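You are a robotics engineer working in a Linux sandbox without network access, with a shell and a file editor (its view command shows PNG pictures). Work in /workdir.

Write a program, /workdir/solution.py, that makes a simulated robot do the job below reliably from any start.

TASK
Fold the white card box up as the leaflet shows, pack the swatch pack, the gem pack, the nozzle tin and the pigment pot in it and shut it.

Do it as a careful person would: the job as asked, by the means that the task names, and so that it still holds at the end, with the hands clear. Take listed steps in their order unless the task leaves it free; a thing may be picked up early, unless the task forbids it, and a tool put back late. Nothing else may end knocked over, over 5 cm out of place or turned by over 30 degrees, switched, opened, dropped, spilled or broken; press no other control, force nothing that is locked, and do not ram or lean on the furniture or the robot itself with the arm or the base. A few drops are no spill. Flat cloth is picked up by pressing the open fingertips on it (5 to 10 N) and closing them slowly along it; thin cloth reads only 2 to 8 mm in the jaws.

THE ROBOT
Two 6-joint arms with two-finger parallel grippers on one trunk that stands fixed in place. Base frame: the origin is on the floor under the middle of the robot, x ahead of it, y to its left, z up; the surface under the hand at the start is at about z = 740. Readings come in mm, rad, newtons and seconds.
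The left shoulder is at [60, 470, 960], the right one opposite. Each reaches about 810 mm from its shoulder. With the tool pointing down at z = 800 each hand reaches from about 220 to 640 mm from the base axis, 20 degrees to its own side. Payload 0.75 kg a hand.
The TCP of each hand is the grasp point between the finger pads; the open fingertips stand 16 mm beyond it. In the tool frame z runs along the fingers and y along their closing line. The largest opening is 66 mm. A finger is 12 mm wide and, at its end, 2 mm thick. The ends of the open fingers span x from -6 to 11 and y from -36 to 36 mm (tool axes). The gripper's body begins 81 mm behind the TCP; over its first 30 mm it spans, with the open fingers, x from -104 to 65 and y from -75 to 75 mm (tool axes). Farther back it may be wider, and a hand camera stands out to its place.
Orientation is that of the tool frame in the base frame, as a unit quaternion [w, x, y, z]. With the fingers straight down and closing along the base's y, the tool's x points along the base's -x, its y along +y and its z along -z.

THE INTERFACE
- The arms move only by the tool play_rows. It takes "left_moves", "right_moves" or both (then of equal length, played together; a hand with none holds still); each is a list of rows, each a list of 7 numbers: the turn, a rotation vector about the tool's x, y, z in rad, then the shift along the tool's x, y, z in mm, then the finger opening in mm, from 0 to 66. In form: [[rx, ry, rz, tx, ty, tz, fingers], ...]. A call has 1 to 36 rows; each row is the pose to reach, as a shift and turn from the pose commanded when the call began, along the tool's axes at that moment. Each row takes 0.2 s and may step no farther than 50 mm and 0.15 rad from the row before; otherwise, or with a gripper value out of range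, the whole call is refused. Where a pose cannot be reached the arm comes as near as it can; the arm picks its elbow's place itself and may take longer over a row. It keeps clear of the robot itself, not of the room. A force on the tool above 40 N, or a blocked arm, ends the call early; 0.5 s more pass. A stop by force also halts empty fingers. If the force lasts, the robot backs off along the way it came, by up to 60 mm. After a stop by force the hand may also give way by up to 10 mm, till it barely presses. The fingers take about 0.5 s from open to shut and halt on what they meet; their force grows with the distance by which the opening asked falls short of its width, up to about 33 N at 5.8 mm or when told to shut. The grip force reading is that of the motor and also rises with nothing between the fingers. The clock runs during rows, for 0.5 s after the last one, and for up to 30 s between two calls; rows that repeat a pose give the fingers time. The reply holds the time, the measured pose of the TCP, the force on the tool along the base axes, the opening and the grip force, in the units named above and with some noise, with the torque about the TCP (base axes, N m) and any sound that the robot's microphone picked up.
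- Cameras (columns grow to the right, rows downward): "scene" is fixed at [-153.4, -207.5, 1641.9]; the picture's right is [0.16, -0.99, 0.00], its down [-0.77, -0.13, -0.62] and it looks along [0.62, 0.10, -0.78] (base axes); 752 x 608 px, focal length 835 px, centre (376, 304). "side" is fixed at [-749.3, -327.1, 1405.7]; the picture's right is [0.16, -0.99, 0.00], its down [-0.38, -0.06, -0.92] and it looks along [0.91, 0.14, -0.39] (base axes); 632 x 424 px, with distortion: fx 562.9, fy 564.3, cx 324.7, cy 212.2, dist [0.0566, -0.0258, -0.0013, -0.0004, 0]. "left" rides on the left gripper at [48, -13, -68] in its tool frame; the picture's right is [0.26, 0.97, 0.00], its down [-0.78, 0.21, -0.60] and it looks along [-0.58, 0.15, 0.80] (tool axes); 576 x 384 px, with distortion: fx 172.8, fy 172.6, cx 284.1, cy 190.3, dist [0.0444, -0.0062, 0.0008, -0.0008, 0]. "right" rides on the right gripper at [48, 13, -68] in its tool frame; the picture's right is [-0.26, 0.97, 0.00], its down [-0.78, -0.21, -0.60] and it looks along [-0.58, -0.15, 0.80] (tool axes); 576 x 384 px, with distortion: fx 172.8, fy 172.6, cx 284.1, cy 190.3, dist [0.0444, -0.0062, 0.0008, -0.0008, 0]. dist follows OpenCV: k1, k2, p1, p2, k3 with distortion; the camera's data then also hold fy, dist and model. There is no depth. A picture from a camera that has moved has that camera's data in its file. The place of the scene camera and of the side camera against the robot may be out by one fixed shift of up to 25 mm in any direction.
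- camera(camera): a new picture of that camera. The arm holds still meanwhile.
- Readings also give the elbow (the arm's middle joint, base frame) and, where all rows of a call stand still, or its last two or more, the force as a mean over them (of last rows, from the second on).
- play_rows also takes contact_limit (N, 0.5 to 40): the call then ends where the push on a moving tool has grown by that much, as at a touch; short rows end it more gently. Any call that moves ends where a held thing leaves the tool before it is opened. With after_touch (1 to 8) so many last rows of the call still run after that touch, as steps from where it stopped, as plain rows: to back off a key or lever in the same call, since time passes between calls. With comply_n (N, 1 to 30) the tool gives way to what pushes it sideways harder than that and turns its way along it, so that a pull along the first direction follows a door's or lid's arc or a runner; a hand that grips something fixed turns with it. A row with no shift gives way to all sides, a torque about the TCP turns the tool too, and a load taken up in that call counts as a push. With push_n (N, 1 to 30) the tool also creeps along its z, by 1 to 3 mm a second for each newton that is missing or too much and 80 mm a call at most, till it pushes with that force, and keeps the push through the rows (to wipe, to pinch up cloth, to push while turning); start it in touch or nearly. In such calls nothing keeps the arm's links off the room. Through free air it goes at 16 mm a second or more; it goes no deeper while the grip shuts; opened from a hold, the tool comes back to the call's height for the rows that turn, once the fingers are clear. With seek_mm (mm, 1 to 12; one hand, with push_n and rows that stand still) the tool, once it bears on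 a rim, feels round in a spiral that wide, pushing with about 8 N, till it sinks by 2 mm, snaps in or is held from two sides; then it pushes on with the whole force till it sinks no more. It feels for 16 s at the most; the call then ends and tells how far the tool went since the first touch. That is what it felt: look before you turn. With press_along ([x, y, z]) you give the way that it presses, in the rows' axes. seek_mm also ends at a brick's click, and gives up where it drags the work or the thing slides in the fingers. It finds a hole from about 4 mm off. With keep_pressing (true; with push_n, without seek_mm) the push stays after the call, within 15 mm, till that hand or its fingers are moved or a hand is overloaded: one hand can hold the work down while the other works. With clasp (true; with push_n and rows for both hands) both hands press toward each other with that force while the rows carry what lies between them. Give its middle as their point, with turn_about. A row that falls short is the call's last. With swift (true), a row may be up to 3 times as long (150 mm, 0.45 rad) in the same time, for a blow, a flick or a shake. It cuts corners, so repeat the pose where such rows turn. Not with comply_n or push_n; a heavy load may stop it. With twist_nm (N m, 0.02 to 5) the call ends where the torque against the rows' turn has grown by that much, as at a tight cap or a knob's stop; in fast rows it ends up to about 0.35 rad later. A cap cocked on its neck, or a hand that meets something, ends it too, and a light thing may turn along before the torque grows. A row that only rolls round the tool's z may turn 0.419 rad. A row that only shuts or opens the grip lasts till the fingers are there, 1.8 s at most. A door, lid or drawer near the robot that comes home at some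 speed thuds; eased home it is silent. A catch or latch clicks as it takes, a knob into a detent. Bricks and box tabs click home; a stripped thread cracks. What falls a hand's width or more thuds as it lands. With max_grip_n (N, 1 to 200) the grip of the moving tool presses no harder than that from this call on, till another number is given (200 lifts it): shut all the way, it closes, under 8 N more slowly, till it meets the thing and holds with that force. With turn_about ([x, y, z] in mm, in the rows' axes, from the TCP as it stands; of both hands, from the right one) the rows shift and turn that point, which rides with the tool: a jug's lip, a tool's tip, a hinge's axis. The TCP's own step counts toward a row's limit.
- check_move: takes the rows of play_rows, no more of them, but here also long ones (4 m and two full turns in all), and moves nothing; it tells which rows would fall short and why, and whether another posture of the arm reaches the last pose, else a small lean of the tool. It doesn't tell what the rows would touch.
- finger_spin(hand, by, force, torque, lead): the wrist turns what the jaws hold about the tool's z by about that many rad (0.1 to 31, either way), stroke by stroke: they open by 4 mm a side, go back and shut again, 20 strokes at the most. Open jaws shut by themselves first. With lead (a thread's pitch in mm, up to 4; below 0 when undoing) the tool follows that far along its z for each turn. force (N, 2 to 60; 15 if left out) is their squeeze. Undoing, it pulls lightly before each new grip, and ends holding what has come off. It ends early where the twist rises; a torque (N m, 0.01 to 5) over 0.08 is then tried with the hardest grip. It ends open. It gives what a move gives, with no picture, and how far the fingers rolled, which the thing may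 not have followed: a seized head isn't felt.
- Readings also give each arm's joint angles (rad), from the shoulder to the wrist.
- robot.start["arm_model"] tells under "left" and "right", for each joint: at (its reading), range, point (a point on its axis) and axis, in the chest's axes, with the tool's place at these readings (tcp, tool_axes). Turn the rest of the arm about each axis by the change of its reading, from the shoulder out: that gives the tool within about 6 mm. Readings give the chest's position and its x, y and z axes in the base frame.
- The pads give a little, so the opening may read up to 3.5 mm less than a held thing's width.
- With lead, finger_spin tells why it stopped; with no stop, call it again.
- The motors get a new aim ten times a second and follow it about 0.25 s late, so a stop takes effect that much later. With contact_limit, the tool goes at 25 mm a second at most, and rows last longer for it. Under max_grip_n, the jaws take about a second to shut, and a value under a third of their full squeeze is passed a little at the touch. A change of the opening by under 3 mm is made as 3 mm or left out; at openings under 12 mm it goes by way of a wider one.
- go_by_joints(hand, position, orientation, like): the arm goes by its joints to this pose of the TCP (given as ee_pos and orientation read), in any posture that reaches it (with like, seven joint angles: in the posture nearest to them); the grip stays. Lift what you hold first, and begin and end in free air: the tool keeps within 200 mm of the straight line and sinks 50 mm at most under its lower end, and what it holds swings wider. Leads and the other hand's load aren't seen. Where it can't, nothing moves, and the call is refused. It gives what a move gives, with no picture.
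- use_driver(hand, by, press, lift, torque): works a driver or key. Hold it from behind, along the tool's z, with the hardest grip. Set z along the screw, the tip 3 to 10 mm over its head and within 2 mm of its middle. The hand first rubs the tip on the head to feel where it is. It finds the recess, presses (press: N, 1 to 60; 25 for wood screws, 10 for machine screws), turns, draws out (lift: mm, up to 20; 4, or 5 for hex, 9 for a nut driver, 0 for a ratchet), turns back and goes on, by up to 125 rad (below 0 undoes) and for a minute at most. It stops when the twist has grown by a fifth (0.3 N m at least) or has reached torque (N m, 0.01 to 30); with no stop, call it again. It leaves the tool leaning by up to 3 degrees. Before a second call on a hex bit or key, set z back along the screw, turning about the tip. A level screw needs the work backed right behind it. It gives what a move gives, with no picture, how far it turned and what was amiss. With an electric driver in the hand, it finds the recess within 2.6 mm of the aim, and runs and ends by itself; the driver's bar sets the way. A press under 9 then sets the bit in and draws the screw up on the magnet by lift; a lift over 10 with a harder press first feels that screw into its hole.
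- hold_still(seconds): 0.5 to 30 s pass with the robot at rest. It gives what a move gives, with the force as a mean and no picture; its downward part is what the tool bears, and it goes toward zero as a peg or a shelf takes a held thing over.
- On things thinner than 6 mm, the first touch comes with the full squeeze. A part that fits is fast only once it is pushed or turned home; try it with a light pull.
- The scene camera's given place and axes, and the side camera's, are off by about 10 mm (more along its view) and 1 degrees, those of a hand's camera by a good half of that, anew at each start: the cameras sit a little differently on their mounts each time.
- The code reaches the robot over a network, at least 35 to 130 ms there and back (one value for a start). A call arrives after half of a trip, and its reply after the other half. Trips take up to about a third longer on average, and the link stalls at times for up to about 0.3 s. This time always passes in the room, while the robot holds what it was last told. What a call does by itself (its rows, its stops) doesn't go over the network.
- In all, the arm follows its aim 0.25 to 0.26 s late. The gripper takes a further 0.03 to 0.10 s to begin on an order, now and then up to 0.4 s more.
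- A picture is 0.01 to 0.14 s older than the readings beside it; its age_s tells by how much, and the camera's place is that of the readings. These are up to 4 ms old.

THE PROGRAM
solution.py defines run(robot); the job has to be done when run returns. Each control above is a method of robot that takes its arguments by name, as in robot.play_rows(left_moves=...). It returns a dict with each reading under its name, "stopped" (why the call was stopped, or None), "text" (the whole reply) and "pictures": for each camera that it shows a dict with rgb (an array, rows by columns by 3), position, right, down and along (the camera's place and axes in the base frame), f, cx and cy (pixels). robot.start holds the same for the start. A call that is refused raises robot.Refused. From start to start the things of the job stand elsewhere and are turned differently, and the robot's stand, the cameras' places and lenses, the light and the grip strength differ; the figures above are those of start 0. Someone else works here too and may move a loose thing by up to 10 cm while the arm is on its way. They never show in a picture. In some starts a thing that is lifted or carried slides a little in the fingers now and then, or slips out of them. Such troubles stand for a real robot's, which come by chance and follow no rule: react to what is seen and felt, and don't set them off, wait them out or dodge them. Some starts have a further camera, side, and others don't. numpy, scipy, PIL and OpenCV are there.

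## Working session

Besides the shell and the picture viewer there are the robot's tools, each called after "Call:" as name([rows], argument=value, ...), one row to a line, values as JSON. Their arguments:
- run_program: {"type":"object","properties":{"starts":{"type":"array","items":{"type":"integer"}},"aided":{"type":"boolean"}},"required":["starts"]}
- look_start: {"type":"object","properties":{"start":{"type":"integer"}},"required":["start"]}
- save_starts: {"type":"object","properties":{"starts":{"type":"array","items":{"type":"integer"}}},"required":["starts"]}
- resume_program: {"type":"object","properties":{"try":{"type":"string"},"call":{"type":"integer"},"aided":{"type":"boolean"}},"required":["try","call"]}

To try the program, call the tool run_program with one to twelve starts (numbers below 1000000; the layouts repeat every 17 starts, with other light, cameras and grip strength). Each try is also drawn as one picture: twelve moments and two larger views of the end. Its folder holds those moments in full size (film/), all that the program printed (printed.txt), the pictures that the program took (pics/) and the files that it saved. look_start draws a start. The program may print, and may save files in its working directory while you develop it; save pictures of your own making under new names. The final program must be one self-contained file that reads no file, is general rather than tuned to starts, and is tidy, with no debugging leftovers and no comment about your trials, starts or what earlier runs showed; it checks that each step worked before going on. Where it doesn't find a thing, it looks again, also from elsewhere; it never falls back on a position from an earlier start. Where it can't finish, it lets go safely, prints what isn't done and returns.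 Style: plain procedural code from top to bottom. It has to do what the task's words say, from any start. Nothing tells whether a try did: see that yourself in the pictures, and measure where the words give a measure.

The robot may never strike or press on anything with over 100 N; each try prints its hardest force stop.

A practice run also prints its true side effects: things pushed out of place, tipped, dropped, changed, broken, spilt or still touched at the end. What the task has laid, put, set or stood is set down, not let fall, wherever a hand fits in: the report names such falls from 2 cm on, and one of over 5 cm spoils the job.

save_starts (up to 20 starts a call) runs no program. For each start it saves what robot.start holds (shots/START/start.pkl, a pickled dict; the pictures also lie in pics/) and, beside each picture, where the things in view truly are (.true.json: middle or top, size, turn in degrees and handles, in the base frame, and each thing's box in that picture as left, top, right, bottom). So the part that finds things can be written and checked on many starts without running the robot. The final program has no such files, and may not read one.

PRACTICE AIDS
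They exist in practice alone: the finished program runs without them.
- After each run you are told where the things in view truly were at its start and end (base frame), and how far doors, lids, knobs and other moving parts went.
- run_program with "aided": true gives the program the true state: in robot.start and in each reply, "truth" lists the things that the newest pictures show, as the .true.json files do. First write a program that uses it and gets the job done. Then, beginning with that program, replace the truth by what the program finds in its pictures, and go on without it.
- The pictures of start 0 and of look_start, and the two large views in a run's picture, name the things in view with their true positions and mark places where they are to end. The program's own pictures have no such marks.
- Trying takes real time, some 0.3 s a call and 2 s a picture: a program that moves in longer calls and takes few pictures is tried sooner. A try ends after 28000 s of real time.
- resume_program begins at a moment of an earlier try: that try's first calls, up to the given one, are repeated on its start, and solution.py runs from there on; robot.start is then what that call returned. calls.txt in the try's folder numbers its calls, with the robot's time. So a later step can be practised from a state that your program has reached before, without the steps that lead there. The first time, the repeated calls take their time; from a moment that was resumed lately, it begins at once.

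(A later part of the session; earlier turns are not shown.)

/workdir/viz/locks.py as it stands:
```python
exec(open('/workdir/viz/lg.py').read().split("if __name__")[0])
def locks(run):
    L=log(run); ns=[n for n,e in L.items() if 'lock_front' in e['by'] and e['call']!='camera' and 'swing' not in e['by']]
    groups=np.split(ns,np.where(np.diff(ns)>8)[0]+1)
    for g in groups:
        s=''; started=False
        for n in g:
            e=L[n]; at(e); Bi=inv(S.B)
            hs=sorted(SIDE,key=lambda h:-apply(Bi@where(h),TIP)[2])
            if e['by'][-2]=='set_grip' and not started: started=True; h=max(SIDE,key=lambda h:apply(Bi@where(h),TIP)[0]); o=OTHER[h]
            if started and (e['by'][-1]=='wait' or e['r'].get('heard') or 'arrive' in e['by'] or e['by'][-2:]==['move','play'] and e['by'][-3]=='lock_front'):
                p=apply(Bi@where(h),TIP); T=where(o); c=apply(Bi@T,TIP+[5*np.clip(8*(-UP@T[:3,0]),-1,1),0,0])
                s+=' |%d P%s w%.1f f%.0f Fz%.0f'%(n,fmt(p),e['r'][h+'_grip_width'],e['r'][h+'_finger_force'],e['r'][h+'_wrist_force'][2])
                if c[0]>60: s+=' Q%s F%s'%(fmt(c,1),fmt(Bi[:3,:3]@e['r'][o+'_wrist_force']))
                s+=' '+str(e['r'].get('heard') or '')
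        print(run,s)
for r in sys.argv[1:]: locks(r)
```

```bash
cd /workdir && cat src/fold.py
```

```text
# ---------------------------------------------------------------- folding

TILTS = (-40, -30, -20, -10, 0, 10, 20, 30, 40)
FRONT = ('front wall', 'wall top', 'inner wall')
SIDES = ('right side', 'left side')
WINGS = ('right lid wing', 'left lid wing')
EARS = ('right front ear', 'left front ear', 'right back ear', 'left back ear')
SHUT = {'back wall': 88.0, 'lid': 92.0, 'lid flap': 87.0}
PIN = 22
ROLL = {21: (-11, 99, 55, 66), 45: (-26, 88, 50, 59), 68: (-34, 73, 37, 53), 88: (-33, 59, 26, 46), 100: (-28, 49, 15, 38),
        115: (-27, 40, 8, 36), 130: (-25, 30, 4, 32), 150: (-18, 20, 0, 23), 170: (-11, 14, 0, 14)}


def pinned(F, way, pin, roll, width):
    """The tool pose with the inner fingertip on the card, `pin` mm inside of a crease, and the hand rolled inward."""
    tilt, flip, w = way
    return F @ on_tip(stance(tilt, -roll, flip), [-pin, w, CARD / 2 - 1], -flip * width / 2)


def plan_pin(name, rows, tilts):
    """A posture for rows of (pin, roll, opening) at a crease."""
    F, rim, options = crease_frame(name), PANELS[name].rim, []
    span = rim[rim[:, 0] > PANELS[name].length - 4, 1].max()
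    for way in product(tilts, (1, -1), span * np.linspace(-0.8, 0.8, 7)):
        poses = [shift(UP) @ pinned(F, way, *row) for row in rows]
        widths = [row[2] for row in rows[:1] + rows]
        options += [option(h, [shift(70 * UP) @ poses[0]] + poses, widths, abs(way[0]) / 40 + abs(way[2]) / span / 4, way=way) for h in SIDE]
    return best(options, np.concatenate([raised_dots(without=family([name])), room_dots()]), 'fold the ' + name)


def pin_down(name, rows, tilts, force=PIN):
    """Press the inner fingertip down by a crease; gives the hand and its pose for any (pin, roll, opening)."""
    o = fitted(lambda: plan_pin(name, rows, tilts))
    F = crease_frame(name)
    park(OTHER[o.hand])
    press(o, force)
    return o.hand, lambda *row: pinned(F, o.way, *row)


def nip_up(name, passes, top=46):
    """Raise a panel with one hand: one fingertip pins the crease, the other finger nips the edge, and the hand rolls."""
    length, flat = PANELS[name].length, S.ang[name] < 12
    wide = min(length + 12, 66)
    h, at = pin_down(name, [(6, -3, wide), (3, top / 2, length), (3, top, length - 12)], (-12, -6, 0, 6, 12), 1 if flat else PIN)
    if flat:
        move(h, at(8, -3, length + 5), 2, length + 5, max_grip_n=200)
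        lean(h, -PIN * UP)
    for again in range(passes):
        move(h, at(3, 0 if again else -3, length * np.cos(np.radians(S.ang[name]))), 4, 0, max_grip_n=11)
        lean(h, -PIN * UP)
        if flat and not again:
            move(h, at(3, 1, length), 0.5)
        width = S.reading[h + '_grip_width']
        move(h, [at(3, top * k / 3, max(width - 2, 10)) for k in (1, 2, 3)], 5)
        wait(2)
        if flat and not again and S.reading[h + '_grip_width'] < length / 2:
            raise Trouble('the jaws have lost the edge of the ' + name)
        S.ang[name] = 0.55 * (S.ang[name] + top)
        S.arm[h].push = -12 * UP
        move(h, [at(3, top * 2 / 3, (width + wide) / 2), at(3, top / 3, wide), at(3, 0, wide)], 7, [(width + wide) / 2, wide, wide])
    lift_off(h)


def lay_over(name, top):
    """Pin the card well inside of a raised panel and close the jaws, which lays the panel over toward the angle `top`."""
    length = PANELS[name].length
    pin = min(60 - length * np.cos(np.radians(S.ang[name])), length + 5)
    roll = np.interp(top, [90, 130], [6, 26 + 9 * (pin < 40)])
    r = np.radians(roll)
    a = min(np.radians(top), np.pi / 2 + r + np.arcsin(min(pin * np.cos(r) / length, 1)))
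    end = (1.5 + pin * np.sin(a) - 1.5 * np.cos(a)) / np.sin(a - r)
    rows = [(pin, 0, 66), (pin, roll / 2, max(59, end)), (pin, roll, max(47, end)), (pin, roll, (max(47, end) + end) / 2), (pin, roll, end)]
    h, at = pin_down(name, rows, TILTS)
    move(h, [at(*row) for row in rows[1:]], 3, [row[2] - 1.5 for row in rows[1:]], max_grip_n=200 if top > 100 else 7)
    wait(3)
    lean(h, -8 * UP)
    move(h, [at(*row) for row in rows[-2::-1]], 5, [row[2] for row in rows[-2::-1]])
    S.ang[name] = max(0.58 * np.degrees(a), S.ang[name])
    lift_off(h)


def stand_up(name, least, top):
    """Work a panel till it stays at the angle `least` or more, laying it over a little farther each time."""
    tops = iter(range(top, 360, 5))

    def work():
        if S.ang[name] < 53:
            nip_up(name, 3 if S.ang[name] < 20 else 2 if S.ang[name] < 38 else 1)
        else:
            lay_over(name, next(tops))
    persist(lambda: S.ang[name] >= least, work, {name: (0, 102)}, 'the %s does not stay up' % name, 11)


def plan_held(names, options, shapes, what):
    """How one hand may take panels through a row of shapes while the other holds the base down."""
    swept = [raised_dots(a) for a in shapes]
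    workers = ranked(options, [np.concatenate([raised_dots(a, without=names), room_dots()]) for a in shapes], swept)
    spots = BASE_SPOTS * bool(workers)
    around = np.unique(np.concatenate(swept + [room_dots()]).round(), axis=0)
    return best_pair(workers, ranked(holds(spots, (60, 26), frames(S.B, S.ang)[names[0]][:3, 3]), around), what)


def hold_for(worker, holder):
    """Put the holding hand down on the base and bring the working hand to its start."""
    park(worker.hand)
    press(holder, 21)
    travel(worker.hand, worker.T[0], worker.width[0])
    arrive(worker, 3)
    return worker.hand, worker


def plan_ear(name):
    F = crease_frame(name)
    out, inward = F[:3, 0], unit(F[:3, 2] * [1, 1, 0])
    G = pose(np.array([-inward, np.cross(UP, -inward), UP]).T, apply(F, [0, -27 * np.sign(F[2, 1]), 0]) + 7 * UP)
    sense = np.sign(out @ G[:3, 1])
    steps = np.r_[S.ang[name], S.ang[name], np.linspace(S.ang[name], 164, 9)]
    a = np.radians(steps)
    clear = np.r_[40, 22, 3 + 5 * np.abs(np.sin(a[2:]))]
    ahead, inside = 42 * np.cos(a) + clear * np.sin(a), 42 * np.sin(a) - clear * np.cos(a)
    path = list(zip(-inside, sense * ahead, np.r_[70, np.zeros(len(steps) - 1)], np.interp(steps, [90, 160], [0, -12])))
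    options = [option(h, [G @ pose(stance(-sense * tilt, slant + more, flip), p) @ shift(-TIP - [0, flip * 23, 0]) for *p, more in path],
                      46, abs(tilt - 25) / 40 + abs(slant - 5) / 30)
               for h, tilt, slant, flip in product(SIDE, (15, 20, 25, 30, 35), (0, 5, 10), (1, -1))]
    return plan_held([name, PANELS[name].parent], options, [{name: a} for a in steps], 'fold the ' + name)


def fold_ear(name):
    """Swing an ear in with the pad of one finger, low down so that the side wall stays upright."""
    h, o = hold_for(*fitted(lambda: plan_ear(name)))
    move(h, o.T[1:], 5)
    wait(3)
    move(h, o.T[9:4:-1], 8)
    S.ang[name] = 85
    S.ang[PANELS[name].parent] = min(S.ang[PANELS[name].parent], 80)
    lift_off(h)
    lift_off(OTHER[h])


def sweeps(F, rows, places, tilts=TILTS):
    """Ways to take a fingertip along rows of (x, z, slant, opening, finger: 1 outer, -1 inner) in the frame of a crease."""
    return [option(h, [F @ on_tip(stance(tilt, slant, flip), [x, w, z], finger * flip * wide / 2) for x, z, slant, wide, finger in rows],
                   [r[3] for r in rows], abs(tilt) / 60 + abs(w) / 150) for h, tilt, flip, w in product(SIDE, tilts, (1, -1), places)]


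def on_inner_wall(angles, r, gap):
    """The spot `r` mm along the inner wall and `gap` mm off its outer face, as (x, z) in the frame of the front wall's crease."""
    return apply(inv(crease_frame('front wall')) @ frames(S.B, {**S.ang, **dict(zip(FRONT, angles))})['inner wall'], [r, 0, -CARD / 2 - gap])[[0, 2]]


def plan_front():
    now = tuple(S.ang[n] for n in FRONT)
    shapes = [np.maximum(a, now) for a in [now] * 3 + [(7, 2, 16), (15, 5, 19), (26, 8, 22), (38, 9, 24), (55, 10, 27), (72, 11, 31), (90, 12, 35)]]
    edges = [on_inner_wall(a, 50.6, -CARD / 2) for a in shapes]
    rows = [(edges[0][0] + 10, z, 12, 66) for z in (70, 1.5)] + [(x - 4, max(z - 13, 1.5), 12, 66) for x, z in edges[2:7]]
    rows += [(*on_inner_wall(a, 36, 0), slant, wide) for a, slant, wide in zip(shapes[7:], (16, 21, 26), (52, 40, 32))]
    options = sweeps(crease_frame('front wall'), [r + (1,) for r in rows], (-10, 0, 10))
    return plan_held(FRONT, options, [dict(zip(FRONT, a)) for a in shapes], 'raise the front wall')


def raise_front():
    """Crease the inner wall, get a finger under its edge and push the front upright with it."""
    if S.ang['front wall'] + S.ang['inner wall'] < 10:
        S.ang.update(zip(FRONT, (0.0, 0.0, 0.0)))
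        nip_up('inner wall', 1, 32)
        look()
        S.ang['inner wall'] = 12.0
    h, o = hold_for(*fitted(plan_front))
    move(h, o.T[1:], 4, o.width[1:])
    wait(3)
    move(h, [o.T[8], o.T[7], shift(35 * S.B[:3, 0]) @ o.T[7]], 10, 66)
    S.ang.update(zip(FRONT, (45, 1, 22)))
    lift_off(h, 50)
    lift_off(OTHER[h])


def roll_rows():
    """The inner fingertip's way for the inner wall's bends in ROLL; the outer one keeps the front upright, and raises it if it is creased already."""
    now, top, inner = [S.ang[n] for n in FRONT]
    if top + inner > 70:
        spots = [apply(pitch(a), [38, 0, -3])[[0, 2]] + [-38, 54] for a in np.linspace(min(now, 50), 86, 4)]
        lead = [(x, z, 55, 66) for x, z in [spots[0] + [35, 55], spots[0] + [35, 0]] + spots]
    else:
        spots = [on_inner_wall((a, top, inner), 41, gap) for a, gap in ((now, 24), (now, 3), ((2 * now + 86) / 3, 0), ((now + 2 * 86) / 3, 0))]
        lead = [(x, z, slant, wide) for (x, z), slant, wide in zip([spots[0] + [0, 55]] + spots, (40, 40, 42, 50, 55), (56, 56, 58, 64, 66))]
    return lead + [row for a, row in ROLL.items() if a > min(top + inner - 10, 60)]


def plan_lock():
    """One hand's roll and pinch of the front, the other's hold on the base meanwhile, and its press on the wall's top."""
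    F = crease_frame('front wall')
    around = np.concatenate([raised_dots(without=FRONT + EARS[:2]), room_dots()])
    rolls = ranked(sweeps(F, [r + (-1,) for r in roll_rows()], (-35, -20, 20, 35), (-30, -20, -10, 10, 20, 30)), around)
    presses = []
    for w, way, tilt, roll in product((-62, -48, 48, 62), range(0, 360, 20), (10, 20, 30, 40), (0, 90, 180, 270)):
        R = rz(np.radians(way)) @ stance(tilt, 0, 1) @ rz(np.radians(roll))
        if abs(R[0, 0]) > 0.75 and (roll % 180 or R[0, 0] * R[2, 0] > 0):
            T = S.B @ on_tip(R, [72, w, 58.5])
            presses += [option(h, [shift(40 * UP) @ T, T], 0, tilt / 60) for h in SIDE]
    ends = [option(o.hand, o.T[-1:], 10, score=o.score, whole=o) for o in rolls]
    end, push = best_pair(ends, ranked(presses, room_dots()), 'lock the front wall', 3)
    holders = ranked(holds(BASE_SPOTS, (60, 26), F[:3, 3]), np.concatenate([raised_dots(dict(zip(FRONT, (85, 15, 80)))), room_dots()]))
    return end.whole, best_pair([end.whole], holders, 'roll the front wall')[1], push


def lock_front():
    """Roll the inner wall down over the ears, pinch it to the front wall and press on the wall's top till the tabs click."""
    roll, holder, push = fitted(plan_lock)
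    h, g = roll.hand, push.hand
    park(h)
    press(holder, 21)
    travel(h, roll.T[0], roll.width[0])
    move(h, roll.T[1], 15)
    settle(h)
    S.clicks = 0
    for part, force, below in ((slice(2, -6), 0, 75), (slice(-6, -4), 6, 59), (slice(-4, -2), 10, 56.5), (slice(-2, None), 10, 54)):
        S.arm[h].push = -force * UP
        move(h, roll.T[part], 4, roll.width[part])
        if apply(inv(S.B) @ where(h), TIP)[2] > below:
            raise Trouble('the inner wall does not go down past the ears')
    set_grip(h, 0)
    wait(3)
    lean(h, -min(17, 31 - 0.65 * miss(h)[2]) * UP)
    for _ in range(30):
        wait(2)
        if S.reading[h + '_grip_width'] < 12:
            break
    else:
        raise Trouble('the inner wall does not fold flat')
    push.T = shift(max(apply(inv(S.B) @ where(h), TIP)[0] - 73, 0) * S.B[:3, 0]) @ push.T
    lean(h, -7 * UP)
    S.ang.update(zip(FRONT, (90, 58, 121)))
    lift_off(g)
    travel(g, push.T[0], 0)
    arrive(push)
    for force, aside in ((25, 0), (29, 0), (30, -2), (30, 2)):
        if S.clicks < 2:
            set_grip(h, 0)
            if aside:
                lift_off(g, 8)
            move(g, shift(aside * S.B[:3, 0] - UP) @ push.T[1], 2.5)
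            lean(g, -force * UP)
        for eased in ((7.2, 200), (11, 200), (0, 7)):
            if S.clicks < 2:
                set_grip(h, *eased)
                wait(2)
    lift_off(g)
    lean(h, 0 * UP)
    set_grip(h, 30)
    lift_off(h)
    if S.clicks < 2:
        S.ang.update(zip(FRONT, (55, 33, 68)))
        raise Trouble('the tabs did not click')
    S.ang.update({**dict(zip(FRONT, (89.5, 86, 93))), **dict.fromkeys(SIDES + EARS[:2], 89.0)})
    S.fast = set(FRONT + SIDES + EARS[:2])


def lid_shape(total):
    back = min(0.62 * total, 90)
    return {'back wall': back, 'lid': total - back}


def plan_raise():
    totals, options = [0, 0, 12, 25, 40, 55, 67, 78], []
    shapes = [lid_shape(t) for t in totals]
    for h, (wing, s), along, flip in product(SIDE, zip(WINGS, (1, -1)), (-15, 0), (1, -1)):
        spots = [apply(frames(S.B, {**S.ang, **a})[wing], [24, s * along, 0]) for a in shapes]
        turns = [S.B[:3, :3] @ ry(np.radians(max(0.3 * t, t - 48))) @ rz(s * np.pi / 2) @ stance(0, -3, flip) for t in totals]
        poses = [pose(R, p - R @ TIP) for R, p in zip(turns, spots)]
        options.append(option(h, [shift(60 * UP) @ poses[0]] + poses[1:], [30, 30] + [3] * 6))
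    return plan_held(('base',) + WINGS, options, shapes, 'raise the lid')


def raise_lid():
    """Take the lid by a wing and lift it, so that it stays well off the table."""
    h, o = hold_for(*fitted(lambda: (plan_shut(22, 0), plan_raise()))[1])
    move(h, o.T[1], 3)
    set_grip(h, 0)
    move(h, o.T[2:], 8)
    wait(3)
    move(h, o.T[[6, 5, 4]], 10)
    set_grip(h, 30)
    move(h, o.T[4] @ shift(-60 * UP), 12)
    S.ang.update({'back wall': 22, 'lid': 0.1})
    lift_off(OTHER[h])


def astride(slope, bend, on_lid, on_flap):
    """Place, tilt and opening that put one fingertip on the lid and the other on its flap (box frame), so far from their corner."""
    F = frames(np.eye(4), {**S.ang, 'back wall': 90, 'lid': 90 - slope, 'lid flap': bend})
    a, b = apply(F['lid'], [PANELS['lid'].length - on_lid, 0, -1.5]), apply(F['lid flap'], [on_flap, 0, -1.5])
    tilt, width = max(np.arctan2(a[2] - b[2], b[0] - a[0]), 0.22), np.linalg.norm(b - a)
    return b - width / 2 * ry(tilt)[:, 0], np.degrees(tilt), width


def plan_push(back, lid):
    """Ways to push the lid over from these angles, and then to back the box; a lid that is creased already is pushed by its hinge."""
    if lid > 36:
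        path = [({'back wall': a}, 10, gap) for a, gap in zip([back] * 3 + list(np.linspace(back, 90, 6)), (45, 45, 20, 6, 0, 0, 0, 0, 0))]
    else:
        path = [(lid_shape(total) if total > back + lid else {'back wall': back}, r, gap) for total, r, gap in
                ((0, 170, 34), (0, 170, 34), (0, 125, 34), (55, 120, 6), (75, 110, 0), (95, 75, 0), (115, 55, 0), (130, 55, 0), (143, 55, 0))]
    spots = [apply(frames(S.B, {**S.ang, **shape})['lid'], [r, 0, -1.5 - gap]) for shape, r, gap in path]
    spots = [spots[0] + 100 * UP] + spots[1:] + list(apply(S.B, [(-80, 0, 95), (-98, 0, 68), (-92, 0, 43), (-81.6, 0, 43)]))
    shapes, options = [shape for shape, _, _ in path + path[-1:] * 4], []
    for h, tilt, flip in product(SIDE, (45, 55), (1, -1)):
        turns = [S.B[:3, :3] @ ry(-np.radians(tilt if k < 5 else 55)) @ rz(np.pi / 2) @ stance(0, 0, flip) for k in range(len(spots))]
        options.append(option(h, [pose(R, p - R @ TIP) for R, p in zip(turns, spots)], [0] * 10 + [25, 50, 50]))
    return ranked(options, [np.concatenate([raised_dots(a, without=('lid', 'lid flap', 'back wall')), room_dots()]) for a in shapes],
                  [raised_dots(a) for a in shapes])


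def plan_shut(back, lid):
    """One hand's push on the lid, the other's hold on the front wall meanwhile, and its tuck of the flap (the last pose lets the flap go)."""
    def on_lid(slope, tilt, width):
        rear = apply(frames(np.eye(4), {**S.ang, 'back wall': 90, 'lid': 90 - slope})['lid'], [125, 0, -1.5])
        return rear + width / 2 * ry(np.radians(tilt))[:, 0], tilt, width
    holders, tucks, rest = [], [], np.clip(S.ang['lid flap'], 55, 85)
    for h, way, flip in product(SIDE, (-20, 0, 20), (1, -1)):
        T = S.B @ on_tip(rz(np.radians(way)) @ stance(0, 40, flip), [70.5, 0, 56.5])
        holders.append(option(h, [shift(50 * UP) @ T, T], 0, abs(way) / 40))
    push, hold = best_pair(plan_push(back, lid), ranked(holders, room_dots()), 'shut the lid')
    rows = [astride(*r) for r in ((44, rest, 18, 32), (32, rest, 18, 32), (31, 90, 18, 32), (28, 108, 18, 31), (19, 108, 18, 30), (13.5, 106, 18, 26))]
    rows += [on_lid(*r) for r in ((13, 30, 36), (12, 16, 48), (6, 10, 48), (0, 10, 48), (32, 6, 66))]
    for flip, tilt in product((1, -1), (-15, 0, 15)):
        poses = [S.B @ pose(stance(tilt, t, flip), p - stance(tilt, t, flip) @ TIP) for p, t, _ in rows]
        tucks.append(option(hold.hand, [poses[0] @ shift(-40 * UP)] + poses, [r[2] for r in rows[:1] + rows], abs(tilt) / 20))
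    return push, hold, best_pair(ranked(tucks, room_dots()), [option(push.hand, push.T[8:9], 0, score=0)], 'tuck the flap')[0]


def tuck_flap(tuck):
    """Bend the flap in and lower the lid; jaws that stay too wide are on the flap's edge, and take it anew."""
    g, h, ahead = tuck.hand, OTHER[tuck.hand], S.B[:3, 0]
    for _ in range(3):
        for k, force in enumerate((3, 5, 5, 5, 2, 0, 0, 0), 3):
            S.arm[h].push, S.arm[g].push = force * ahead, -force * ahead
            play({h: [S.arm[h].aim]})
            move(g, tuck.T[k], 3, tuck.width[k])
            if k < 7 and S.reading[g + '_grip_width'] > tuck.width[k] + 6:
                break
        else:
            return
        S.arm[h].push, S.arm[g].push = np.zeros(3), np.zeros(3)
        play({h: [S.arm[h].aim]})
        set_grip(g, 60)
        move(g, tuck.T[-1], 4, tuck.width[-1])
        move(g, tuck.T[2], 3, tuck.width[2])
    raise Trouble('the flap does not go in')


def shut_lid():
    """One hand pushes the lid over and then backs the box; the other holds the front wall, then tucks the flap in and presses the lid home."""
    push, hold, tuck = fitted(lambda: plan_shut(S.ang['back wall'], S.ang['lid']))
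    h, g, ahead = push.hand, hold.hand, S.B[:3, 0]
    park(h)
    press(hold, 29)
    wait(2)
    lean(g, -23 * UP)
    travel(h, push.T[0], 0)
    move(h, push.T[1:6], 10)
    move(h, push.T[6:9], 6)
    lean(h, -5 * UP * (S.ang['lid'] > 36))
    S.ang.update({'back wall': 55, 'lid': 30})
    S.arm[g].push = np.zeros(3)
    move(g, [shift(8 * UP) @ hold.T[1], shift(45 * ahead + 25 * UP) @ hold.T[1], shift(45 * ahead) @ tuck.T[0], tuck.T[0]], 14, [0, 0, 50, tuck.width[0]])
    settle(g)
    move(g, tuck.T[1:3], 4, tuck.width[1:3])
    S.arm[h].push = np.zeros(3)
    move(h, push.T[9:12], 10, push.width[9:12])
    move(h, push.T[12], 3)
    tuck_flap(tuck)
    wait(4)
    S.ang.update(SHUT)
    move(h, push.T[[11, 10]], 10)
    lift_off(g, 90)
    lift_off(h)


def press_lid():
    """Press the tucked lid down by its front edge, feeling its height, till it lies flush with the walls."""
    spots = [(48, v, PANELS['back wall'].length + CARD) for v in (0, -20, 20)]
    o = fitted(lambda: best(holds(spots, [0]), room_dots(), 'press the lid down'))
    h, flush = o.hand, o.T[1][2, 3]
    park(OTHER[h])
    travel(h, o.T[0], 0)
    arrive(o, 35)
    for _ in range(10):
        over = where(h)[2, 3] - flush
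        if over > 0 and aimed(h)[2, 3] > flush - 22:
            move(h, shift(-min(over + 1.5, 14) * UP) @ aimed(h), 2.5)
    wait(3)
    if where(h)[2, 3] > flush + 3:
        raise Trouble('the lid does not go all the way down')
    S.ang.update(SHUT)
    lift_off(h, 90)
```

```bash
cd /workdir && cat src/ctl.py src/task.py
```

```text
# ---------------------------------------------------------------- moving the arms

SAG = np.array([0, 3.5, 1.4, 17.0, 25.0, 0]) * 1e-3
BAND = np.array([3.5, 2.0, 4.0, 3.0, 3.5, 3.5]) * 1e-3
BAND_LOAD = np.array([0, 2.4, 1.3, 0, 0, 0]) * 1e-3
RUN_UP = np.array([8, 24, 12, 10, 10, 10]) * 1e-3
GIVE = np.array([4.0, 4.5, 2.5, 15.0, 10.0, 0]) * 1e-6
S = SimpleNamespace()


class Trouble(Exception):
    """A step that did not work."""


class Stuck(Exception):
    """A step that did not work however often it was tried."""


def begin(robot):
    """Set up what is known: the arms' state, and nothing yet of the room."""
    S.robot, S.reading, S.clicks, S.arm = robot, robot.start, 0, {}
    for h in SIDE:
        q = read_q(robot.start, h)
        S.arm[h] = SimpleNamespace(q=q, aim=q, cmd=read_pose(robot.start, h), way=np.zeros(6), bias=np.zeros(6), off=np.zeros(6),
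                                   push=np.zeros(3), grip=66.0, mount=MOUNT[h], adrift=True)
    S.B, S.ang, S.fast, S.trusted = shift(740 * UP), dict(FLAT), set(), False
    S.items, S.packed, S.held = {}, set(), None
    S.leaflet, S.walls, S.slack = np.zeros((0, 3)), np.zeros((0, 4)), 0.0


def note(r):
    S.reading = r
    S.clicks += str(r.get('heard')).count('click')
    for h, a in S.arm.items():
        a.q = read_q(r, h)
    return r


def wait(seconds):
    note(S.robot.hold_still(seconds=seconds))


def where(h):
    """The true pose of a tool."""
    return fk(h, S.arm[h].q + S.arm[h].off)


def aimed(h):
    """The true pose that a tool was last sent to."""
    return fk(h, S.arm[h].aim + S.arm[h].off)


def joints_for(h, T, near=None):
    a = S.arm[h]
    q = ik(h, T, (a.aim if near is None else near) + a.off)
    if q is None or (q - a.off < Q_LO).any() or (q - a.off > Q_HI).any():
        raise Trouble('the %s hand cannot reach %s' % (h, np.round(T[:3, 3])))
    return q - a.off


def order(h, q, way):
    """The joint command that brings the soft, sticky arm to q when it comes from the given way."""
    g, push = gravity(h, q), jac(h, q)[:3].T @ S.arm[h].push
    return q - SAG * g + (BAND + BAND_LOAD * np.abs(g - push / 1000)) * way - S.arm[h].bias + GIVE * push


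def anchor(h, q):
    """Go to q by joints, which makes the commanded pose known exactly."""
    a = S.arm[h]
    T = fk(h, order(h, q, np.zeros(6)))
    x, y, z, w = Rot.from_matrix(T[:3, :3]).as_quat()
    note(S.robot.go_by_joints(hand=h, position=T[:3, 3].tolist(), orientation=[w, x, y, z], like=np.insert(q, 2, 0).tolist()))
    a.cmd, a.aim, a.way, a.adrift = T, q, np.zeros(6), False


def miss(h):
    """How far the fingertips are from where they were sent."""
    return apply(where(h), TIP) - apply(aimed(h), TIP)


def resync(h):
    """In free air: anchor a hand whose commanded pose has been reset."""
    if S.arm[h].adrift or np.linalg.norm(miss(h)) > 12:
        with suppress(S.robot.Refused):
            anchor(h, S.arm[h].aim)


def play(paths, grips=None, ramp=1, **options):
    """Play joint paths {hand: [q, ...]} together, with openings {hand: mm or [mm, ...]}."""
    plans = {}
    for h, path in paths.items():
        a = S.arm[h]
        grip = (grips or {}).get(h, a.grip)
        grip = list(grip) if np.ndim(grip) else [grip] * len(path)
        qs, plan = [a.aim] + list(path), []
        for i in range(1, len(qs)):
            ahead = qs[min(i + 1, len(qs) - 1)]
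            a.way = np.clip(a.way + (qs[i] + ahead - 2 * qs[i - 1]) / 0.002, -1, 1)
            plan.append((fk(h, np.clip(order(h, qs[i], a.way), Q_LO, Q_HI)), float(grip[i - 1])))
        plans[h], a.aim, a.grip = plan, qs[-1], grip[-1]
    count = max(len(p) for p in plans.values())
    steps = [{h: p[min(i, len(p) - 1)] for h, p in plans.items()} for i in range(count)]
    while steps:
        steps = short_rows(steps, ramp)
        part, steps, ramp = steps[:36], steps[36:], 1
        rows = {h + '_moves': [dlog(inv(S.arm[h].cmd) @ s[h][0]).tolist() + [s[h][1]] for s in part] for h in part[0]}
        r = note(S.robot.play_rows(**rows, **options))
        fault = r['stopped'] or next((k + ' ' + r[k] for k in r if 'out of reach' in k), None)
        for h in part[0]:
            S.arm[h].cmd = part[-1][h][0]
        if r['stopped']:
            kept = {h: (a.cmd, a.grip) for h, a in S.arm.items()}
            for h, a in S.arm.items():
                a.cmd, a.adrift = fk(h, a.q), True
            if 'held thing' in fault and not S.held:
                steps = [{**kept, **s} for s in part[int(re.search(r'row (\d+)', fault + ' row 36')[1]) - 1:] + steps] or [kept]
                continue
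        if fault:
            for h in part[0]:
                S.arm[h].aim, S.arm[h].push, S.arm[h].adrift = S.arm[h].q, np.zeros(3), True
            raise Trouble(fault)


def short_rows(steps, ramp):
    """Cut steps {hand: (pose, opening)} into rows that the robot takes, the first into `ramp` at least."""
    rows, last = [], {h: a.cmd for h, a in S.arm.items()}
    for step in steps:
        moves = {h: dlog(inv(last[h]) @ T) for h, (T, _) in step.items()}
        n = int(max(max(np.linalg.norm(d[:3]) / 0.14, np.linalg.norm(d[3:]) / 47) for d in moves.values())) + (1 if rows else ramp)
        rows += [{h: (last[h] @ dpose(d * (k + 1) / n), step[h][1]) for h, d in moves.items()} for k in range(n)]
        last = {h: T for h, (T, _) in step.items()}
    return rows


def move(h, poses, step=20.0, widths=None, **options):
    """Take the fingertips straight from pose to pose, `step` mm a row, with an opening for each pose."""
    poses = [poses] if np.ndim(poses) == 2 else poses
    path, grips, q, A, before = [], [], S.arm[h].aim, aimed(h), S.arm[h].grip
    for T, width in zip(poses, np.broadcast_to(before if widths is None else widths, len(poses))):
        a, b, w = apply(A, TIP), apply(T, TIP), turn_of(A[:3, :3].T @ T[:3, :3])
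        n = int(max(np.linalg.norm(b - a) / step, np.linalg.norm(w) / min(0.12, step / 60))) + 1
        for f in np.arange(1, n + 1) / n:
            R = A[:3, :3] @ turn(w * f)
            q = joints_for(h, pose(R, a + (b - a) * f - R @ TIP), q)
            path.append(q)
            grips.append(before + (width - before) * f)
        A, before = T, width
    play({h: path}, {h: grips}, **options)


def set_grip(h, width, force=200):
    play({h: [S.arm[h].aim]}, {h: width}, max_grip_n=force)


def lean(h, force):
    """Make a hand that is in touch push with about this force (base frame, N), without sliding."""
    S.arm[h].push = np.asarray(force, float)
    play({h: [S.arm[h].aim]})


def settle(h, tol=1.5, tries=3):
    """In free air: back off a little and come again, allowing for the miss, till the fingertips are where they were sent."""
    a = S.arm[h]
    for _ in range(tries):
        off = miss(h)
        if np.hypot(off[0], off[1]) < tol and abs(off[2]) < 3:
            return
        if np.linalg.norm(off) > 13:
            raise Trouble('something is in the way of the %s hand' % h)
        a.bias = a.bias + a.q - a.aim
        play({h: [a.aim - RUN_UP * np.where(a.way < 0, -1, 1)] * 2 + [a.aim] * 2})


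def swing(goals, grips=None):
    """Move by joints to {hand: q}, or through {hand: [q, ...]}."""
    paths = {}
    for h, stops in goals.items():
        S.arm[h].bias = np.zeros(6)
        stops, paths[h] = [S.arm[h].aim] + list(np.atleast_2d(stops)), []
        for p, q in zip(stops, stops[1:]):
            v = jac(h, (p + q) / 2) @ (q - p)
            n = int(max(np.linalg.norm(v[:3]) / 36, np.linalg.norm(v[3:]) / 0.125, np.abs(q - p).max() / 0.15)) + 1
            paths[h] += [p + (q - p) * (i + 1) / n for i in range(n)]
    play(paths, grips)

# ---------------------------------------------------------------- coming down on things

def arrive(o, hover=8.0):
    """Come down from the first pose of an option to just over its second, and correct the sag there."""
    move(o.hand, shift(hover * UP) @ o.T[1], 12)
    settle(o.hand)


def press(o, force):
    """Set the fingertips down on the box."""
    travel(o.hand, o.T[0], o.width[0])
    check_box(o.hand)
    arrive(o)
    move(o.hand, shift(-UP) @ o.T[1], 2.5)
    lean(o.hand, -force * UP)


def lift_off(h, rise=70.0):
    S.arm[h].push = np.zeros(3)
    move(h, shift(6 * UP) @ aimed(h), 3)
    move(h, shift((rise - 6) * UP) @ aimed(h), 16)


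def let_go():
    """Stop pushing, ease the jaws and lift whichever hand is low."""
    S.held = None
    for h, a in S.arm.items():
        a.push, a.bias, a.aim, a.adrift = np.zeros(3), np.zeros(6), a.q, True
        low = S.B[2, 3] + 110 - where(h)[2, 3]
        if low > 0:
            try:
                set_grip(h, min(S.reading[h + '_grip_width'] + 10, 66))
                lift_off(h, low + 10)
            except (Trouble, S.robot.Refused) as trouble:
                print('While letting go:', trouble)


# ---------------------------------------------------------------- carrying the items

SLOTS = {'swatch pack': (-28, 32), 'gem pack': (-32, -32), 'nozzle tin': (29, -32), 'pigment pot': (35, 32)}
ITEM_GRIP = 9


def is_round(name):
    return np.ptp(ITEMS[name][:, 0]) < np.ptp(ITEMS[name][:, 1]) + 1


def plan_grasps(name):
    """Ways to take an item across its width: squarely by its middle or, failing that, by one end and askew."""
    half, width, dots = ITEMS[name][:, 0].max(), np.ptp(ITEMS[name][:, 1]), np.concatenate([raised_dots(), room_dots(name)])
    odd = [(5, 0, 0)] if is_round(name) else list(product((0.55 * half, -0.55 * half), (0, 15, -15, 28, -28), (0, 12, -12)))
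    for ways in ([(0, 0, 0)], odd):
        options = []
        for (along, skew, slant), yaw, tilt in product(ways, range(0, 360, 20 if is_round(name) else 180), range(-50, 51, 5 if ways is odd else 10)):
            R = rz(np.radians(yaw + skew + 90)) @ stance(tilt, slant, 1)
            T = S.items[name] @ pose(R, rz(np.radians(yaw)) @ [along, 0, 12.5 + abs(slant) / 4] - R @ [TIP[0], 0, 8])
            span = (width + 12 * abs(np.sin(np.radians(skew)))) / np.cos(np.radians(skew)) + abs(slant) / 4
            options += [option(h, [shift(85 * UP) @ T, T], min(span + gap, 66), abs(tilt) / 60 + 6 / gap + abs(skew) / 30 + abs(slant) / 12,
                               tilt=abs(tilt), span=span, square=ways is not odd) for h, gap in product(SIDE, (26, 12))]
        options = ranked(options, dots)
        if options:
            break
    return options


def plan_carry(name, goals):
    """How to take an item and set it down at one of the goals, each a pose and a cost; into the box it goes only in a square grip."""
    at, grasps, options = S.items[name], plan_grasps(name), []
    for g in [g for kind in product(SIDE, range(0, 51, 5)) for g in [g for g in grasps if (g.hand, g.tilt) == kind][:3]]:
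        for goal, cost in goals:
            T, boxed = goal @ inv(at) @ g.T[1], goal[2, 3] > S.B[2, 3] + 1
            if g.square or not boxed:
                options.append(option(g.hand, [shift((72 if boxed else 40) * UP) @ T, T], min(g.span + 11, 66), g.score + cost, grasp=g, goal=goal))
    return best(options, np.concatenate([raised_dots(), room_dots(name)]), 'carry the ' + name, lambda o: approachable(o) and approachable(o.grasp))


def hover_over(name, plan):
    """Hold a hand over an item and look at it, till it is seen where it was expected; gives the plan for it as it lies."""
    for _ in range(4):
        o, before = plan(), S.items[name]
        park(OTHER[o.hand])
        travel(o.hand, o.grasp.T[0], 66)
        found = find_item(name, [take(o.hand)])
        if not found:
            seek_item(name)
            found = [S.items[name]]
        off = place_of(before)[2] - place_of(found[0])[2]
        S.items[name] = found[0] @ pose(rz(off if is_round(name) else np.pi * np.round(off / np.pi)), [0, 0, 0])
        if np.linalg.norm((S.items[name] - before)[:3, 3]) < 15:
            o = plan()
            park(OTHER[o.hand])
            travel(o.hand, o.grasp.T[0], o.grasp.width[0])
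            return o
    raise Trouble('the %s does not show from close by' % name)


def carry_item(name, goals):
    """Pick an item up and set it down at one of the goals."""
    o = hover_over(name, lambda: plan_carry(name, goals()))
    h, grasp, width = o.hand, o.grasp, np.ptp(ITEMS[name][:, 1])
    arrive(grasp, 24)
    move(h, grasp.T[1], 5)
    set_grip(h, 0, ITEM_GRIP)
    if not width - 8 < S.reading[h + '_grip_width'] < grasp.span + 4:
        raise Trouble('the %s is not in the jaws' % name)
    S.held, S.in_hand = name, inv(where(h)) @ S.items[name]
    S.in_hand[1, 3] = 0
    over, down = shift(o.goal[:3, 3] - apply(o.T[1], S.in_hand[:3, 3])) @ o.T
    try:
        lift_off(h, over[2, 3] - down[2, 3])
        travel(h, over)
        if o.goal[2, 3] > S.B[2, 3] + 1:
            check_box(h)
        arrive(option(h, [over, down], 0), 26)
        if S.reading[h + '_grip_width'] < width - 8:
            raise Trouble('the %s has slipped' % name)
        move(h, shift(-2 * UP) @ down, 4)
    except Trouble:
        if S.reading[h + '_grip_width'] > width - 8:
            put_back(h, grasp)
        raise
    S.held, S.items[name] = None, o.goal
    set_grip(h, o.width[0])
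    lift_off(h, over[2, 3] - down[2, 3])


def put_back(h, grasp):
    lift_off(h, max(grasp.T[0][2, 3] - aimed(h)[2, 3], 10))
    travel(h, grasp.T[0])
    move(h, grasp.T[1], 6)


def free_places(name, keep_off, nearer=0.0):
    """Poses on the bare table for an item, clear of the points given and of all other things."""
    spots = GRID[::3, ::3].reshape(-1, 3) * [1, 1, 0] + S.B[2, 3] * UP
    room = [cKDTree(P[:, :2]).query(spots[:, :2])[0] - spare for P, spare in ((keep_off, 25), (room_dots(name), 0), (S.leaflet, 30))]
    room = np.min(room + [on_table(spots) + 15, spots[:, 0] - PLATFORM_X - 30], 0) - ITEMS[name][:, 0].max() - 22
    goals, trip = [], np.linalg.norm(spots - S.items[name][:3, 3], axis=1) / 500 + np.maximum(np.abs(spots[:, 1]) - 500, 0) / 150
    for h in SIDE:
        far = np.linalg.norm((spots - shoulder(h))[:, :2], axis=1)
        cost = np.maximum(far - 520 + nearer, 0) / 70 + np.maximum(far - 620, 0) / 25 + trip + np.exp(-room / 20)
        for k in [k for k in np.argsort(cost) if room[k] > 0 and 300 < far[k] < 720][:25]:
            home = np.arctan2(*(spots[k] - shoulder(h))[1::-1])
            goals += [(box_pose([*spots[k, :2], home + a, spots[k, 2]]), cost[k]) for a in np.radians(np.arange(0, 360, 45 if is_round(name) else 90))]
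    return goals


def clear_way(places, margin, later=()):
    """Set aside the items that lie where the box is to stand or to pass, if may be also clear of where it is to go later."""
    soon, ever = [np.concatenate([apply(box_pose(x) @ inv(S.B), box_dots()) for x in row]) for row in (places, [*places, *later])]
    tree = cKDTree(soon[:, :2])
    for name in [n for n in ITEMS if n not in S.packed]:
        def goals():
            return free_places(name, ever) + [(T, cost + 2) for T, cost in free_places(name, soon) * bool(later)]
        persist(lambda: tree.query(apply(S.items[name], ITEMS[name])[:, :2])[0].min() > margin,
                lambda: carry_item(name, goals), None, 'the %s lies in the way' % name)


def in_box(name):
    """Whether an item lies on the floor of the box, clear of where the wings and the flap come down."""
    P = apply(inv(S.B) @ S.items[name], ITEMS[name])
    return bool(-72 < P[:, 0].min() and P[:, 0].max() < 64 and np.abs(P[:, 1]).max() < 78)


def pack(name):
    """Put an item into its place in the box, by way of a handier place where one grip will not do."""
    def slot():
        u, v = SLOTS[name]
        behind = [apply(inv(S.B) @ S.items[n], ITEMS[n])[:, 0].max() for n in S.packed if SLOTS[n][1] == v]
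        half = ITEMS[name][:, 0].max()
        u = min(max([u] + [end + half + 6 for end in behind]), 56.5 - half)
        return [(S.B @ pose(rz(np.radians(a)), [u, v, CARD]), 0.0) for a in range(0, 360, 20 if is_round(name) else 180)]
    try:
        plan_carry(name, slot())
    except Trouble:
        return carry_item(name, lambda: free_places(name, box_dots(), 100))
    carry_item(name, slot)
    found = find_item(name, look(), CARD) or find_item(name, look(twice=True), CARD)
    if found:
        S.items[name] = found[0]
    if in_box(name):
        S.packed.add(name)


# ---------------------------------------------------------------- sliding the box

HANDY = np.array([402.0, 5.0, np.radians(92)])
BASE_SPOTS = [(u, v, CARD) for u in (-35, -10, 15, 35) for v in (-44, -22, 0, 22, 44)]


def toward(goal):
    step = np.r_[goal[:3], S.B[2, 3]] - place_of(S.B)
    step[2] = (step[2] + np.pi) % (2 * np.pi) - np.pi
    return step


def standing_room(places):
    """For poses of the box, how far it keeps from the leaflet and the walls, and how far its base lies within the table."""
    own, T = apply(inv(S.B), box_dots()[::2]), np.array([box_pose(x) for x in places])
    P = carry(T, own)
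    walls = -(P @ S.walls[:, :3].T + S.walls[:, 3]).max((1, 2), initial=-99)
    return np.minimum(cKDTree(S.leaflet).query(P)[0].min(1), walls), on_table(carry(T, prism(SQUARE * [55, 80], 0))).min(1)


def standing_places():
    """Poses in which the box stands free between the arms, the handiest first."""
    places = np.array([[*HANDY + [x, y, np.radians(a)], S.B[2, 3]] for x, y, a in product(range(-70, 41, 10), range(-105, 61, 15), range(-36, 37, 6))])
    clear, borne = standing_room(places)
    cost = (((places[:, :3] - HANDY) / [20, 35, 0.25]) ** 2).sum(1) + 8 * np.exp(-clear / 25) + 3 * np.exp(-borne / 12)
    return [places[k] for k in np.argsort(cost) if clear[k] > 20 and borne[k] > 0]


def plan_slide(goal):
    """The hands' paths for the next leg toward a pose, and the poses on the way: one hand shifts the box, two also turn it."""
    now, step = place_of(S.B), toward(goal)
    inside = [(73, 0, 56.5)] if S.packed else [(35, 0, CARD), (0, 0, CARD), (20, 40, CARD), (20, -40, CARD)] + [(105, 0, CARD)] * bool(S.ang['front wall'] < 3)
    on_lid = [(u, v, CARD) for u in (-215, -170) for v in (-30, 0, 30)] * bool(S.ang['back wall'] < 6)
    shares = [(1, 1), (0.5, 0.5)] * bool(abs(step[2]) > 0.04) + [(0.6, 0), (0.3, 0)] * bool(abs(step[2]) > 0.04 and np.hypot(*step[:2]) > 30)
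    for along, round_ in shares + [(1, 0)] * bool(np.hypot(*step[:2]) > 6) + [(0, 0.5)] * bool(abs(step[2]) > 0.1):
        places = [now + step * [along, along, round_, 0] * f for f in np.linspace(0, 1, 6)]
        clear, borne = standing_room(places)
        if clear.min() < min(clear[0], 14) - 3 or borne.min() < min(borne[0], 0) - 25:
            continue
        moves = [box_pose(x) @ inv(S.B) for x in places]
        dots, found = [np.concatenate([apply(D, raised_dots()), S.leaflet]) for D in moves[:1] + moves], []
        for spots in [inside] + [on_lid] * bool(round_):
            options = [option(o.hand, [o.T[0]] + [D @ o.T[1] for D in moves], 0, o.cost - abs(apply(inv(S.B), o.T[1, :3, 3])[0]) / 200 * round_)
                       for o in holds(spots, [0])]
            found.append(ranked(options, dots))
        if all(found) and not round_:
            return found[0][:1], places
        pairs = [(a.score + b.score + 1.5 * strain(arm_gaps(h, a.T[1:], a.width[1:], b.T[1:], b.width[1:]).diagonal().min(keepdims=True) - 15), a, b)
                 for h in SIDE for a in [o for o in found[0] if o.hand == h][:12] for b in [o for o in found[-1] if o.hand != h][:12]]
        score, *pair = min(pairs, key=lambda p: p[0], default=[99])
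        if score < 50:
            return pair, places
    raise Trouble('no way fits to slide the box')


def slide_leg(goal):
    """Press the fingertips on the box and slide it toward a pose."""
    hands, places = plan_slide(goal)
    clear_way(places, 30, [places[-1] + (toward(goal) - toward(places[-1])) * f for f in np.linspace(0.2, 1, 5)])
    if len(hands) == 1:
        park(OTHER[hands[0].hand])
    else:
        park(hands[1].hand)
    for o in hands:
        press(o, 8)
    start = {o.hand: where(o.hand)[:3, 3] - aimed(o.hand)[:3, 3] for o in hands}
    rows = int(max(np.linalg.norm(o.T[2, :3, 3] - o.T[1, :3, 3]) for o in hands) / 6) + 1
    play({o.hand: [joints_for(o.hand, shift(-UP) @ A @ dpose(dlog(inv(A) @ T) * (k + 1) / rows))
                   for A, T in zip(o.T[1:], o.T[2:]) for k in range(rows)] for o in hands})
    play({h: [joints_for(h, shift((miss - where(h)[:3, 3] + aimed(h)[:3, 3]) * [1, 1, 0]) @ aimed(h))] for h, miss in start.items()}, ramp=3)
    moved = box_pose(places[-1]) @ inv(S.B)
    S.items.update({name: moved @ S.items[name] for name in S.packed})
    S.B = moved @ S.B
    for o in hands:
        lift_off(o.hand)


def slide(goal, near=7.0):
    persist(lambda: np.hypot(*toward(goal)[:2]) < near and abs(toward(goal)[2]) < 0.05, lambda: slide_leg(goal), {}, 'the box does not slide into place', 8)


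def feasible(plan, place):
    """Whether a step could be planned with the box at a pose, with some room to spare."""
    kept = S.B, S.items
    S.B, S.items, S.slack = box_pose(place), {}, 5.0
    try:
        return bool(plan())
    except Trouble:
        return False
    finally:
        (S.B, S.items), S.slack = kept, 0.0


def fitted(plan):
    """Plan a step, first sliding the box to where the arms can do it if need be."""
    clear_way([place_of(S.B)], 25)
    try:
        return plan()
    except Trouble:
        places = standing_places()
    for _ in range(30):
        if places and feasible(plan, places[0]):
            slide(places[0])
            clear_way([place_of(S.B)], 45)
            break
        places = [x for x in places if np.linalg.norm((x - places[0])[:3] / [14, 20, 0.13]) > 1]
    return plan()


def attempt(action):
    """Whether an action ran to its end; if not, the hands let go."""
    try:
        action()
        S.trusted = False
        return True
    except (Trouble, S.robot.Refused) as trouble:
        print('Trying again:', trouble)
        let_go()
        return False


def persist(done, action, ranges, failure, tries=5, shapes=({},)):
    """Repeat an action, and unless it worked and `ranges` is None a look at the box, till it is done."""
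    for _ in range(tries):
        if done():
            return
        if not attempt(action) or ranges is not None:
            look(ranges, shapes)
    if not done():
        raise Stuck(failure)
```

```bash
cd /workdir && ./out.sh 075_start38 5 | cut -c1-2500; python3 viz/locks.py 075_start38 | tail -60
```

```text
##### 075_start38
S5@383 [383] raise_front  [383] nip_up in 1 32 -> 391,-27,86 in=12/9 -> n2 393,-27,86 fw=43 top=-17/3 in=42/23 [425] lay_over S+ 93 -> n2 396,-26,86 S+=85 top=-17/3 in=42/23 [440] lay_over S- 93 !! something is in the way of the right hand -> n2 416,-26,87 S-=84 fw=47/42 top=-20/3 in=39/23 [453] lock_front  [453] slide_leg -> 416,-25,90  #507 click #510 right hand out of reach, approached as far as the arm can row 1 (row 1: the arm would meet the other arm; short by 5.0 mm and 0.0 rad) !! right hand out of reach, approached as far as the arm can row 1 (row 1: the arm would meet the other arm; short by 5.0 mm and 0.0 rad) -> n2 418,-25,91 S+=89 S-=89 F+=82/90 F-=83/90 fw=90 top=40/83 in=118/96 [524] lock_front  #593 right hand out of reach, approached as far as the arm can row 4 (row 4: the arm would meet the other arm; short by 13.0 mm and 0.0 rad) !! right hand out of reach, approached as far as the arm can row 4 (row 4: the arm would meet the other arm; short by 13.0 mm and 0.0 rad) -> n2 423,-25,91 F+=82/90 F-=82/90 top=40/88 in=118/91 [604] lock_front  #629 right hand out of reach, approached as far as the arm can row 2 (row 2: the arm would meet the other arm; short by 5.0 mm and 0.017 rad) !! right hand out of reach, approached as far as the arm can row 2 (row 2: the arm would meet the other arm; short by 5.0 mm and 0.017 rad) -> n2 423,-22,91 F+=80/90 F-=82/90 top=41/87 in=118/93 [643] lock_front  #711 right hand out of reach, approached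 as far as the arm can row 1 (row 1: the arm would meet the other arm; short by 3.0 mm and 0.0 rad) !! right hand out of reach, approached as far as the arm can row 1 (row 1: the arm would meet the other arm; short by 3.0 mm and 0.0 rad) -> n2 426,-20,93 F+=80/90 F-=82/90 top=71/89 in=118/90
FAIL Stuck('the front wall does not lock') fold_front:1943 < steps:2059 < harness:2078
075_start38  |490 P75,-39,16 w8.0 f31 Fz15  |492 P75,-39,16 w8.1 f31 Fz23  |498 P73,-40,16 w8.1 f31 Fz12 Q72.3,60.4,66.0 F1,-0,2  |499 P73,-40,16 w8.1 f31 Fz13 Q76.1,62.2,66.4 F2,-0,2  |500 P73,-40,16 w8.1 f31 Fz12 Q70.4,62.9,64.8 F0,0,1  |501 P73,-40,16 w8.1 f31 Fz13 Q73.6,63.1,67.1 F0,-0,2  |503 P73,-40,16 w8.1 f31 Fz12 Q72.8,63.0,60.0 F-4,3,4  |506 P73,-40,14 w8.7 f12 Fz7 Q72.3,63.5,57.5 F1,1,24  |507 P74,-38,7 w10.8 f0 Fz2 Q72.1,63.3,57.2 F-1,2,25 click, click |508 P74,-38,7 w11.0 f1 Fz2 Q72.0,63.3,56.9 F-0,1,25 
075_start38  |540 P76,-35,5 w8.2 f33 Fz7  |542 P76,-35,5 w8.2 f33 Fz14  |548 P76,-38,4 w8.2 f33 Fz4 Q72.2,61.9,65.8 F1,0,2  |549 P76,-38,4 w8.2 f33 Fz4 Q77.5,62.9,65.7 F1,-0,2  |550 P76,-39,4 w8.2 f33 Fz4 Q74.8,59.0,68.2 F1,-1,2  |551 P76,-39,4 w8.2 f34 Fz4 Q75.9,62.2,67.0 F1,0,2  |553 P76,-39,4 w8.2 f33 Fz4 Q73.5,62.8,58.5 F1,-0,2  |556 P76,-39,4 w8.7 f10 Fz4 Q73.3,63.4,57.2 F3,-3,24  |558 P76,-38,4 w10.8 f0 Fz0 Q73.0,63.4,56.9 F1,-1,25  |560 P76,-39,3 w8.8 f11 Fz3 Q73.0,63.4,56.8 F2,-2,25  |562 P76,-39,3 w8.8 f11 Fz4 Q73.0,63.4,56.8 F2,-1,25  |565 P76,-39,3 w8.8 f11 Fz3 Q72.9,63.4,56.7 F5,-3,32  |567 P76,-39,3 w10.8 f0 Fz2 Q72.9,63.5,56.5 F4,-2,32  |569 P76,-39,3 w8.8 f11 Fz2 Q72.8,63.5,56.4 F4,-2,32  |573 P76,-38,4 w8.8 f11 Fz4 Q71.5,63.9,58.3 F1,0,3  |576 P76,-39,3 w8.8 f11 Fz2 Q71.3,64.3,56.6 F-1,3,32  |578 P76,-39,3 w10.9 f0 Fz3 Q71.4,64.3,56.5 F-2,2,35  |580 P76,-39,3 w8.9 f8 Fz2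 Q71.4,64.3,56.5 F-1,1,35  |584 P76,-39,4 w8.2 f33 Fz4 Q77.7,64.1,59.0 F-5,2,2  |587 P76,-39,3 w8.8 f10 Fz4 Q78.8,64.6,56.3 F-5,2,30  |589 P76,-39,3 w10.8 f1 Fz2 Q79.2,64.7,56.3 F-3,2,30  |591 P76,-39,3 w9.0 f7 Fz3 Q79.4,64.7,56.4 F-4,1,31 
075_start38  |620 P76,-39,10 w8.2 f33 Fz8  |622 P76,-39,10 w8.2 f33 Fz10  |628 P76,-40,10 w8.2 f33 Fz8 Q73.4,61.0,66.5 F-1,1,2  |629 P76,-40,10 w8.2 f33 Fz7 Q82.9,63.9,80.7 F0,-0,-4 
075_start38  |658 P76,-38,8 w8.2 f33 Fz7  |660 P76,-38,8 w8.2 f33 Fz12  |666 P76,-38,8 w8.2 f33 Fz5 Q73.3,61.9,65.8 F-0,1,2  |667 P76,-38,8 w8.2 f33 Fz6 Q77.0,62.7,68.8 F0,-0,1  |668 P76,-38,8 w8.2 f33 Fz6 Q73.6,62.4,65.6 F-1,-0,2  |669 P76,-38,8 w8.2 f33 Fz6 Q75.6,61.5,66.4 F1,1,2  |671 P76,-38,8 w8.2 f33 Fz5 Q75.3,61.3,57.6 F-1,1,3  |674 P76,-38,8 w8.8 f11 Fz4 Q76.3,61.2,56.7 F-5,3,28  |676 P77,-38,5 w11.0 f1 Fz1 Q76.4,61.3,56.5 F-4,4,29  |678 P77,-38,5 w8.8 f10 Fz6 Q76.6,61.2,56.3 F-5,3,29  |680 P77,-38,5 w8.8 f9 Fz5 Q76.6,61.2,56.3 F-4,3,29  |683 P77,-38,5 w8.7 f13 Fz1 Q77.0,61.1,56.2 F-0,2,36  |685 P77,-38,4 w10.7 f0 Fz2 Q77.0,61.0,56.2 F-2,3,37  |687 P77,-38,4 w8.7 f11 Fz4 Q77.1,61.0,56.1 F-2,3,35  |691 P77,-38,4 w8.7 f12 Fz3 Q75.5,59.7,57.3 F1,0,2  |694 P77,-38,4 w8.7 f11 Fz3 Q75.1,60.1,56.2 F10,-5,34  |696 P78,-39,3 w10.8 f0 Fz2 Q75.0,60.3,56.2 F10,-4,33  |698 P78,-39,3 w8.9 f11 Fz4 Q74.8,60.3,56.3 F10,-5,32  |702 P78,-38,3 w8.8 f11 Fz3 Q79.9,60.3,58.5 F-5,1,1  |705 P78,-39,3 w8.9 f11 Fz4 Q81.1,60.3,56.3 F-8,4,31  |707 P79,-38,3 w10.8 f0 Fz2 Q81.7,60.4,56.3 F-6,2,31  |709 P79,-38,3 w8.9 f11 Fz3 Q81.9,60.3,56.2 F-5,4,32 
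```

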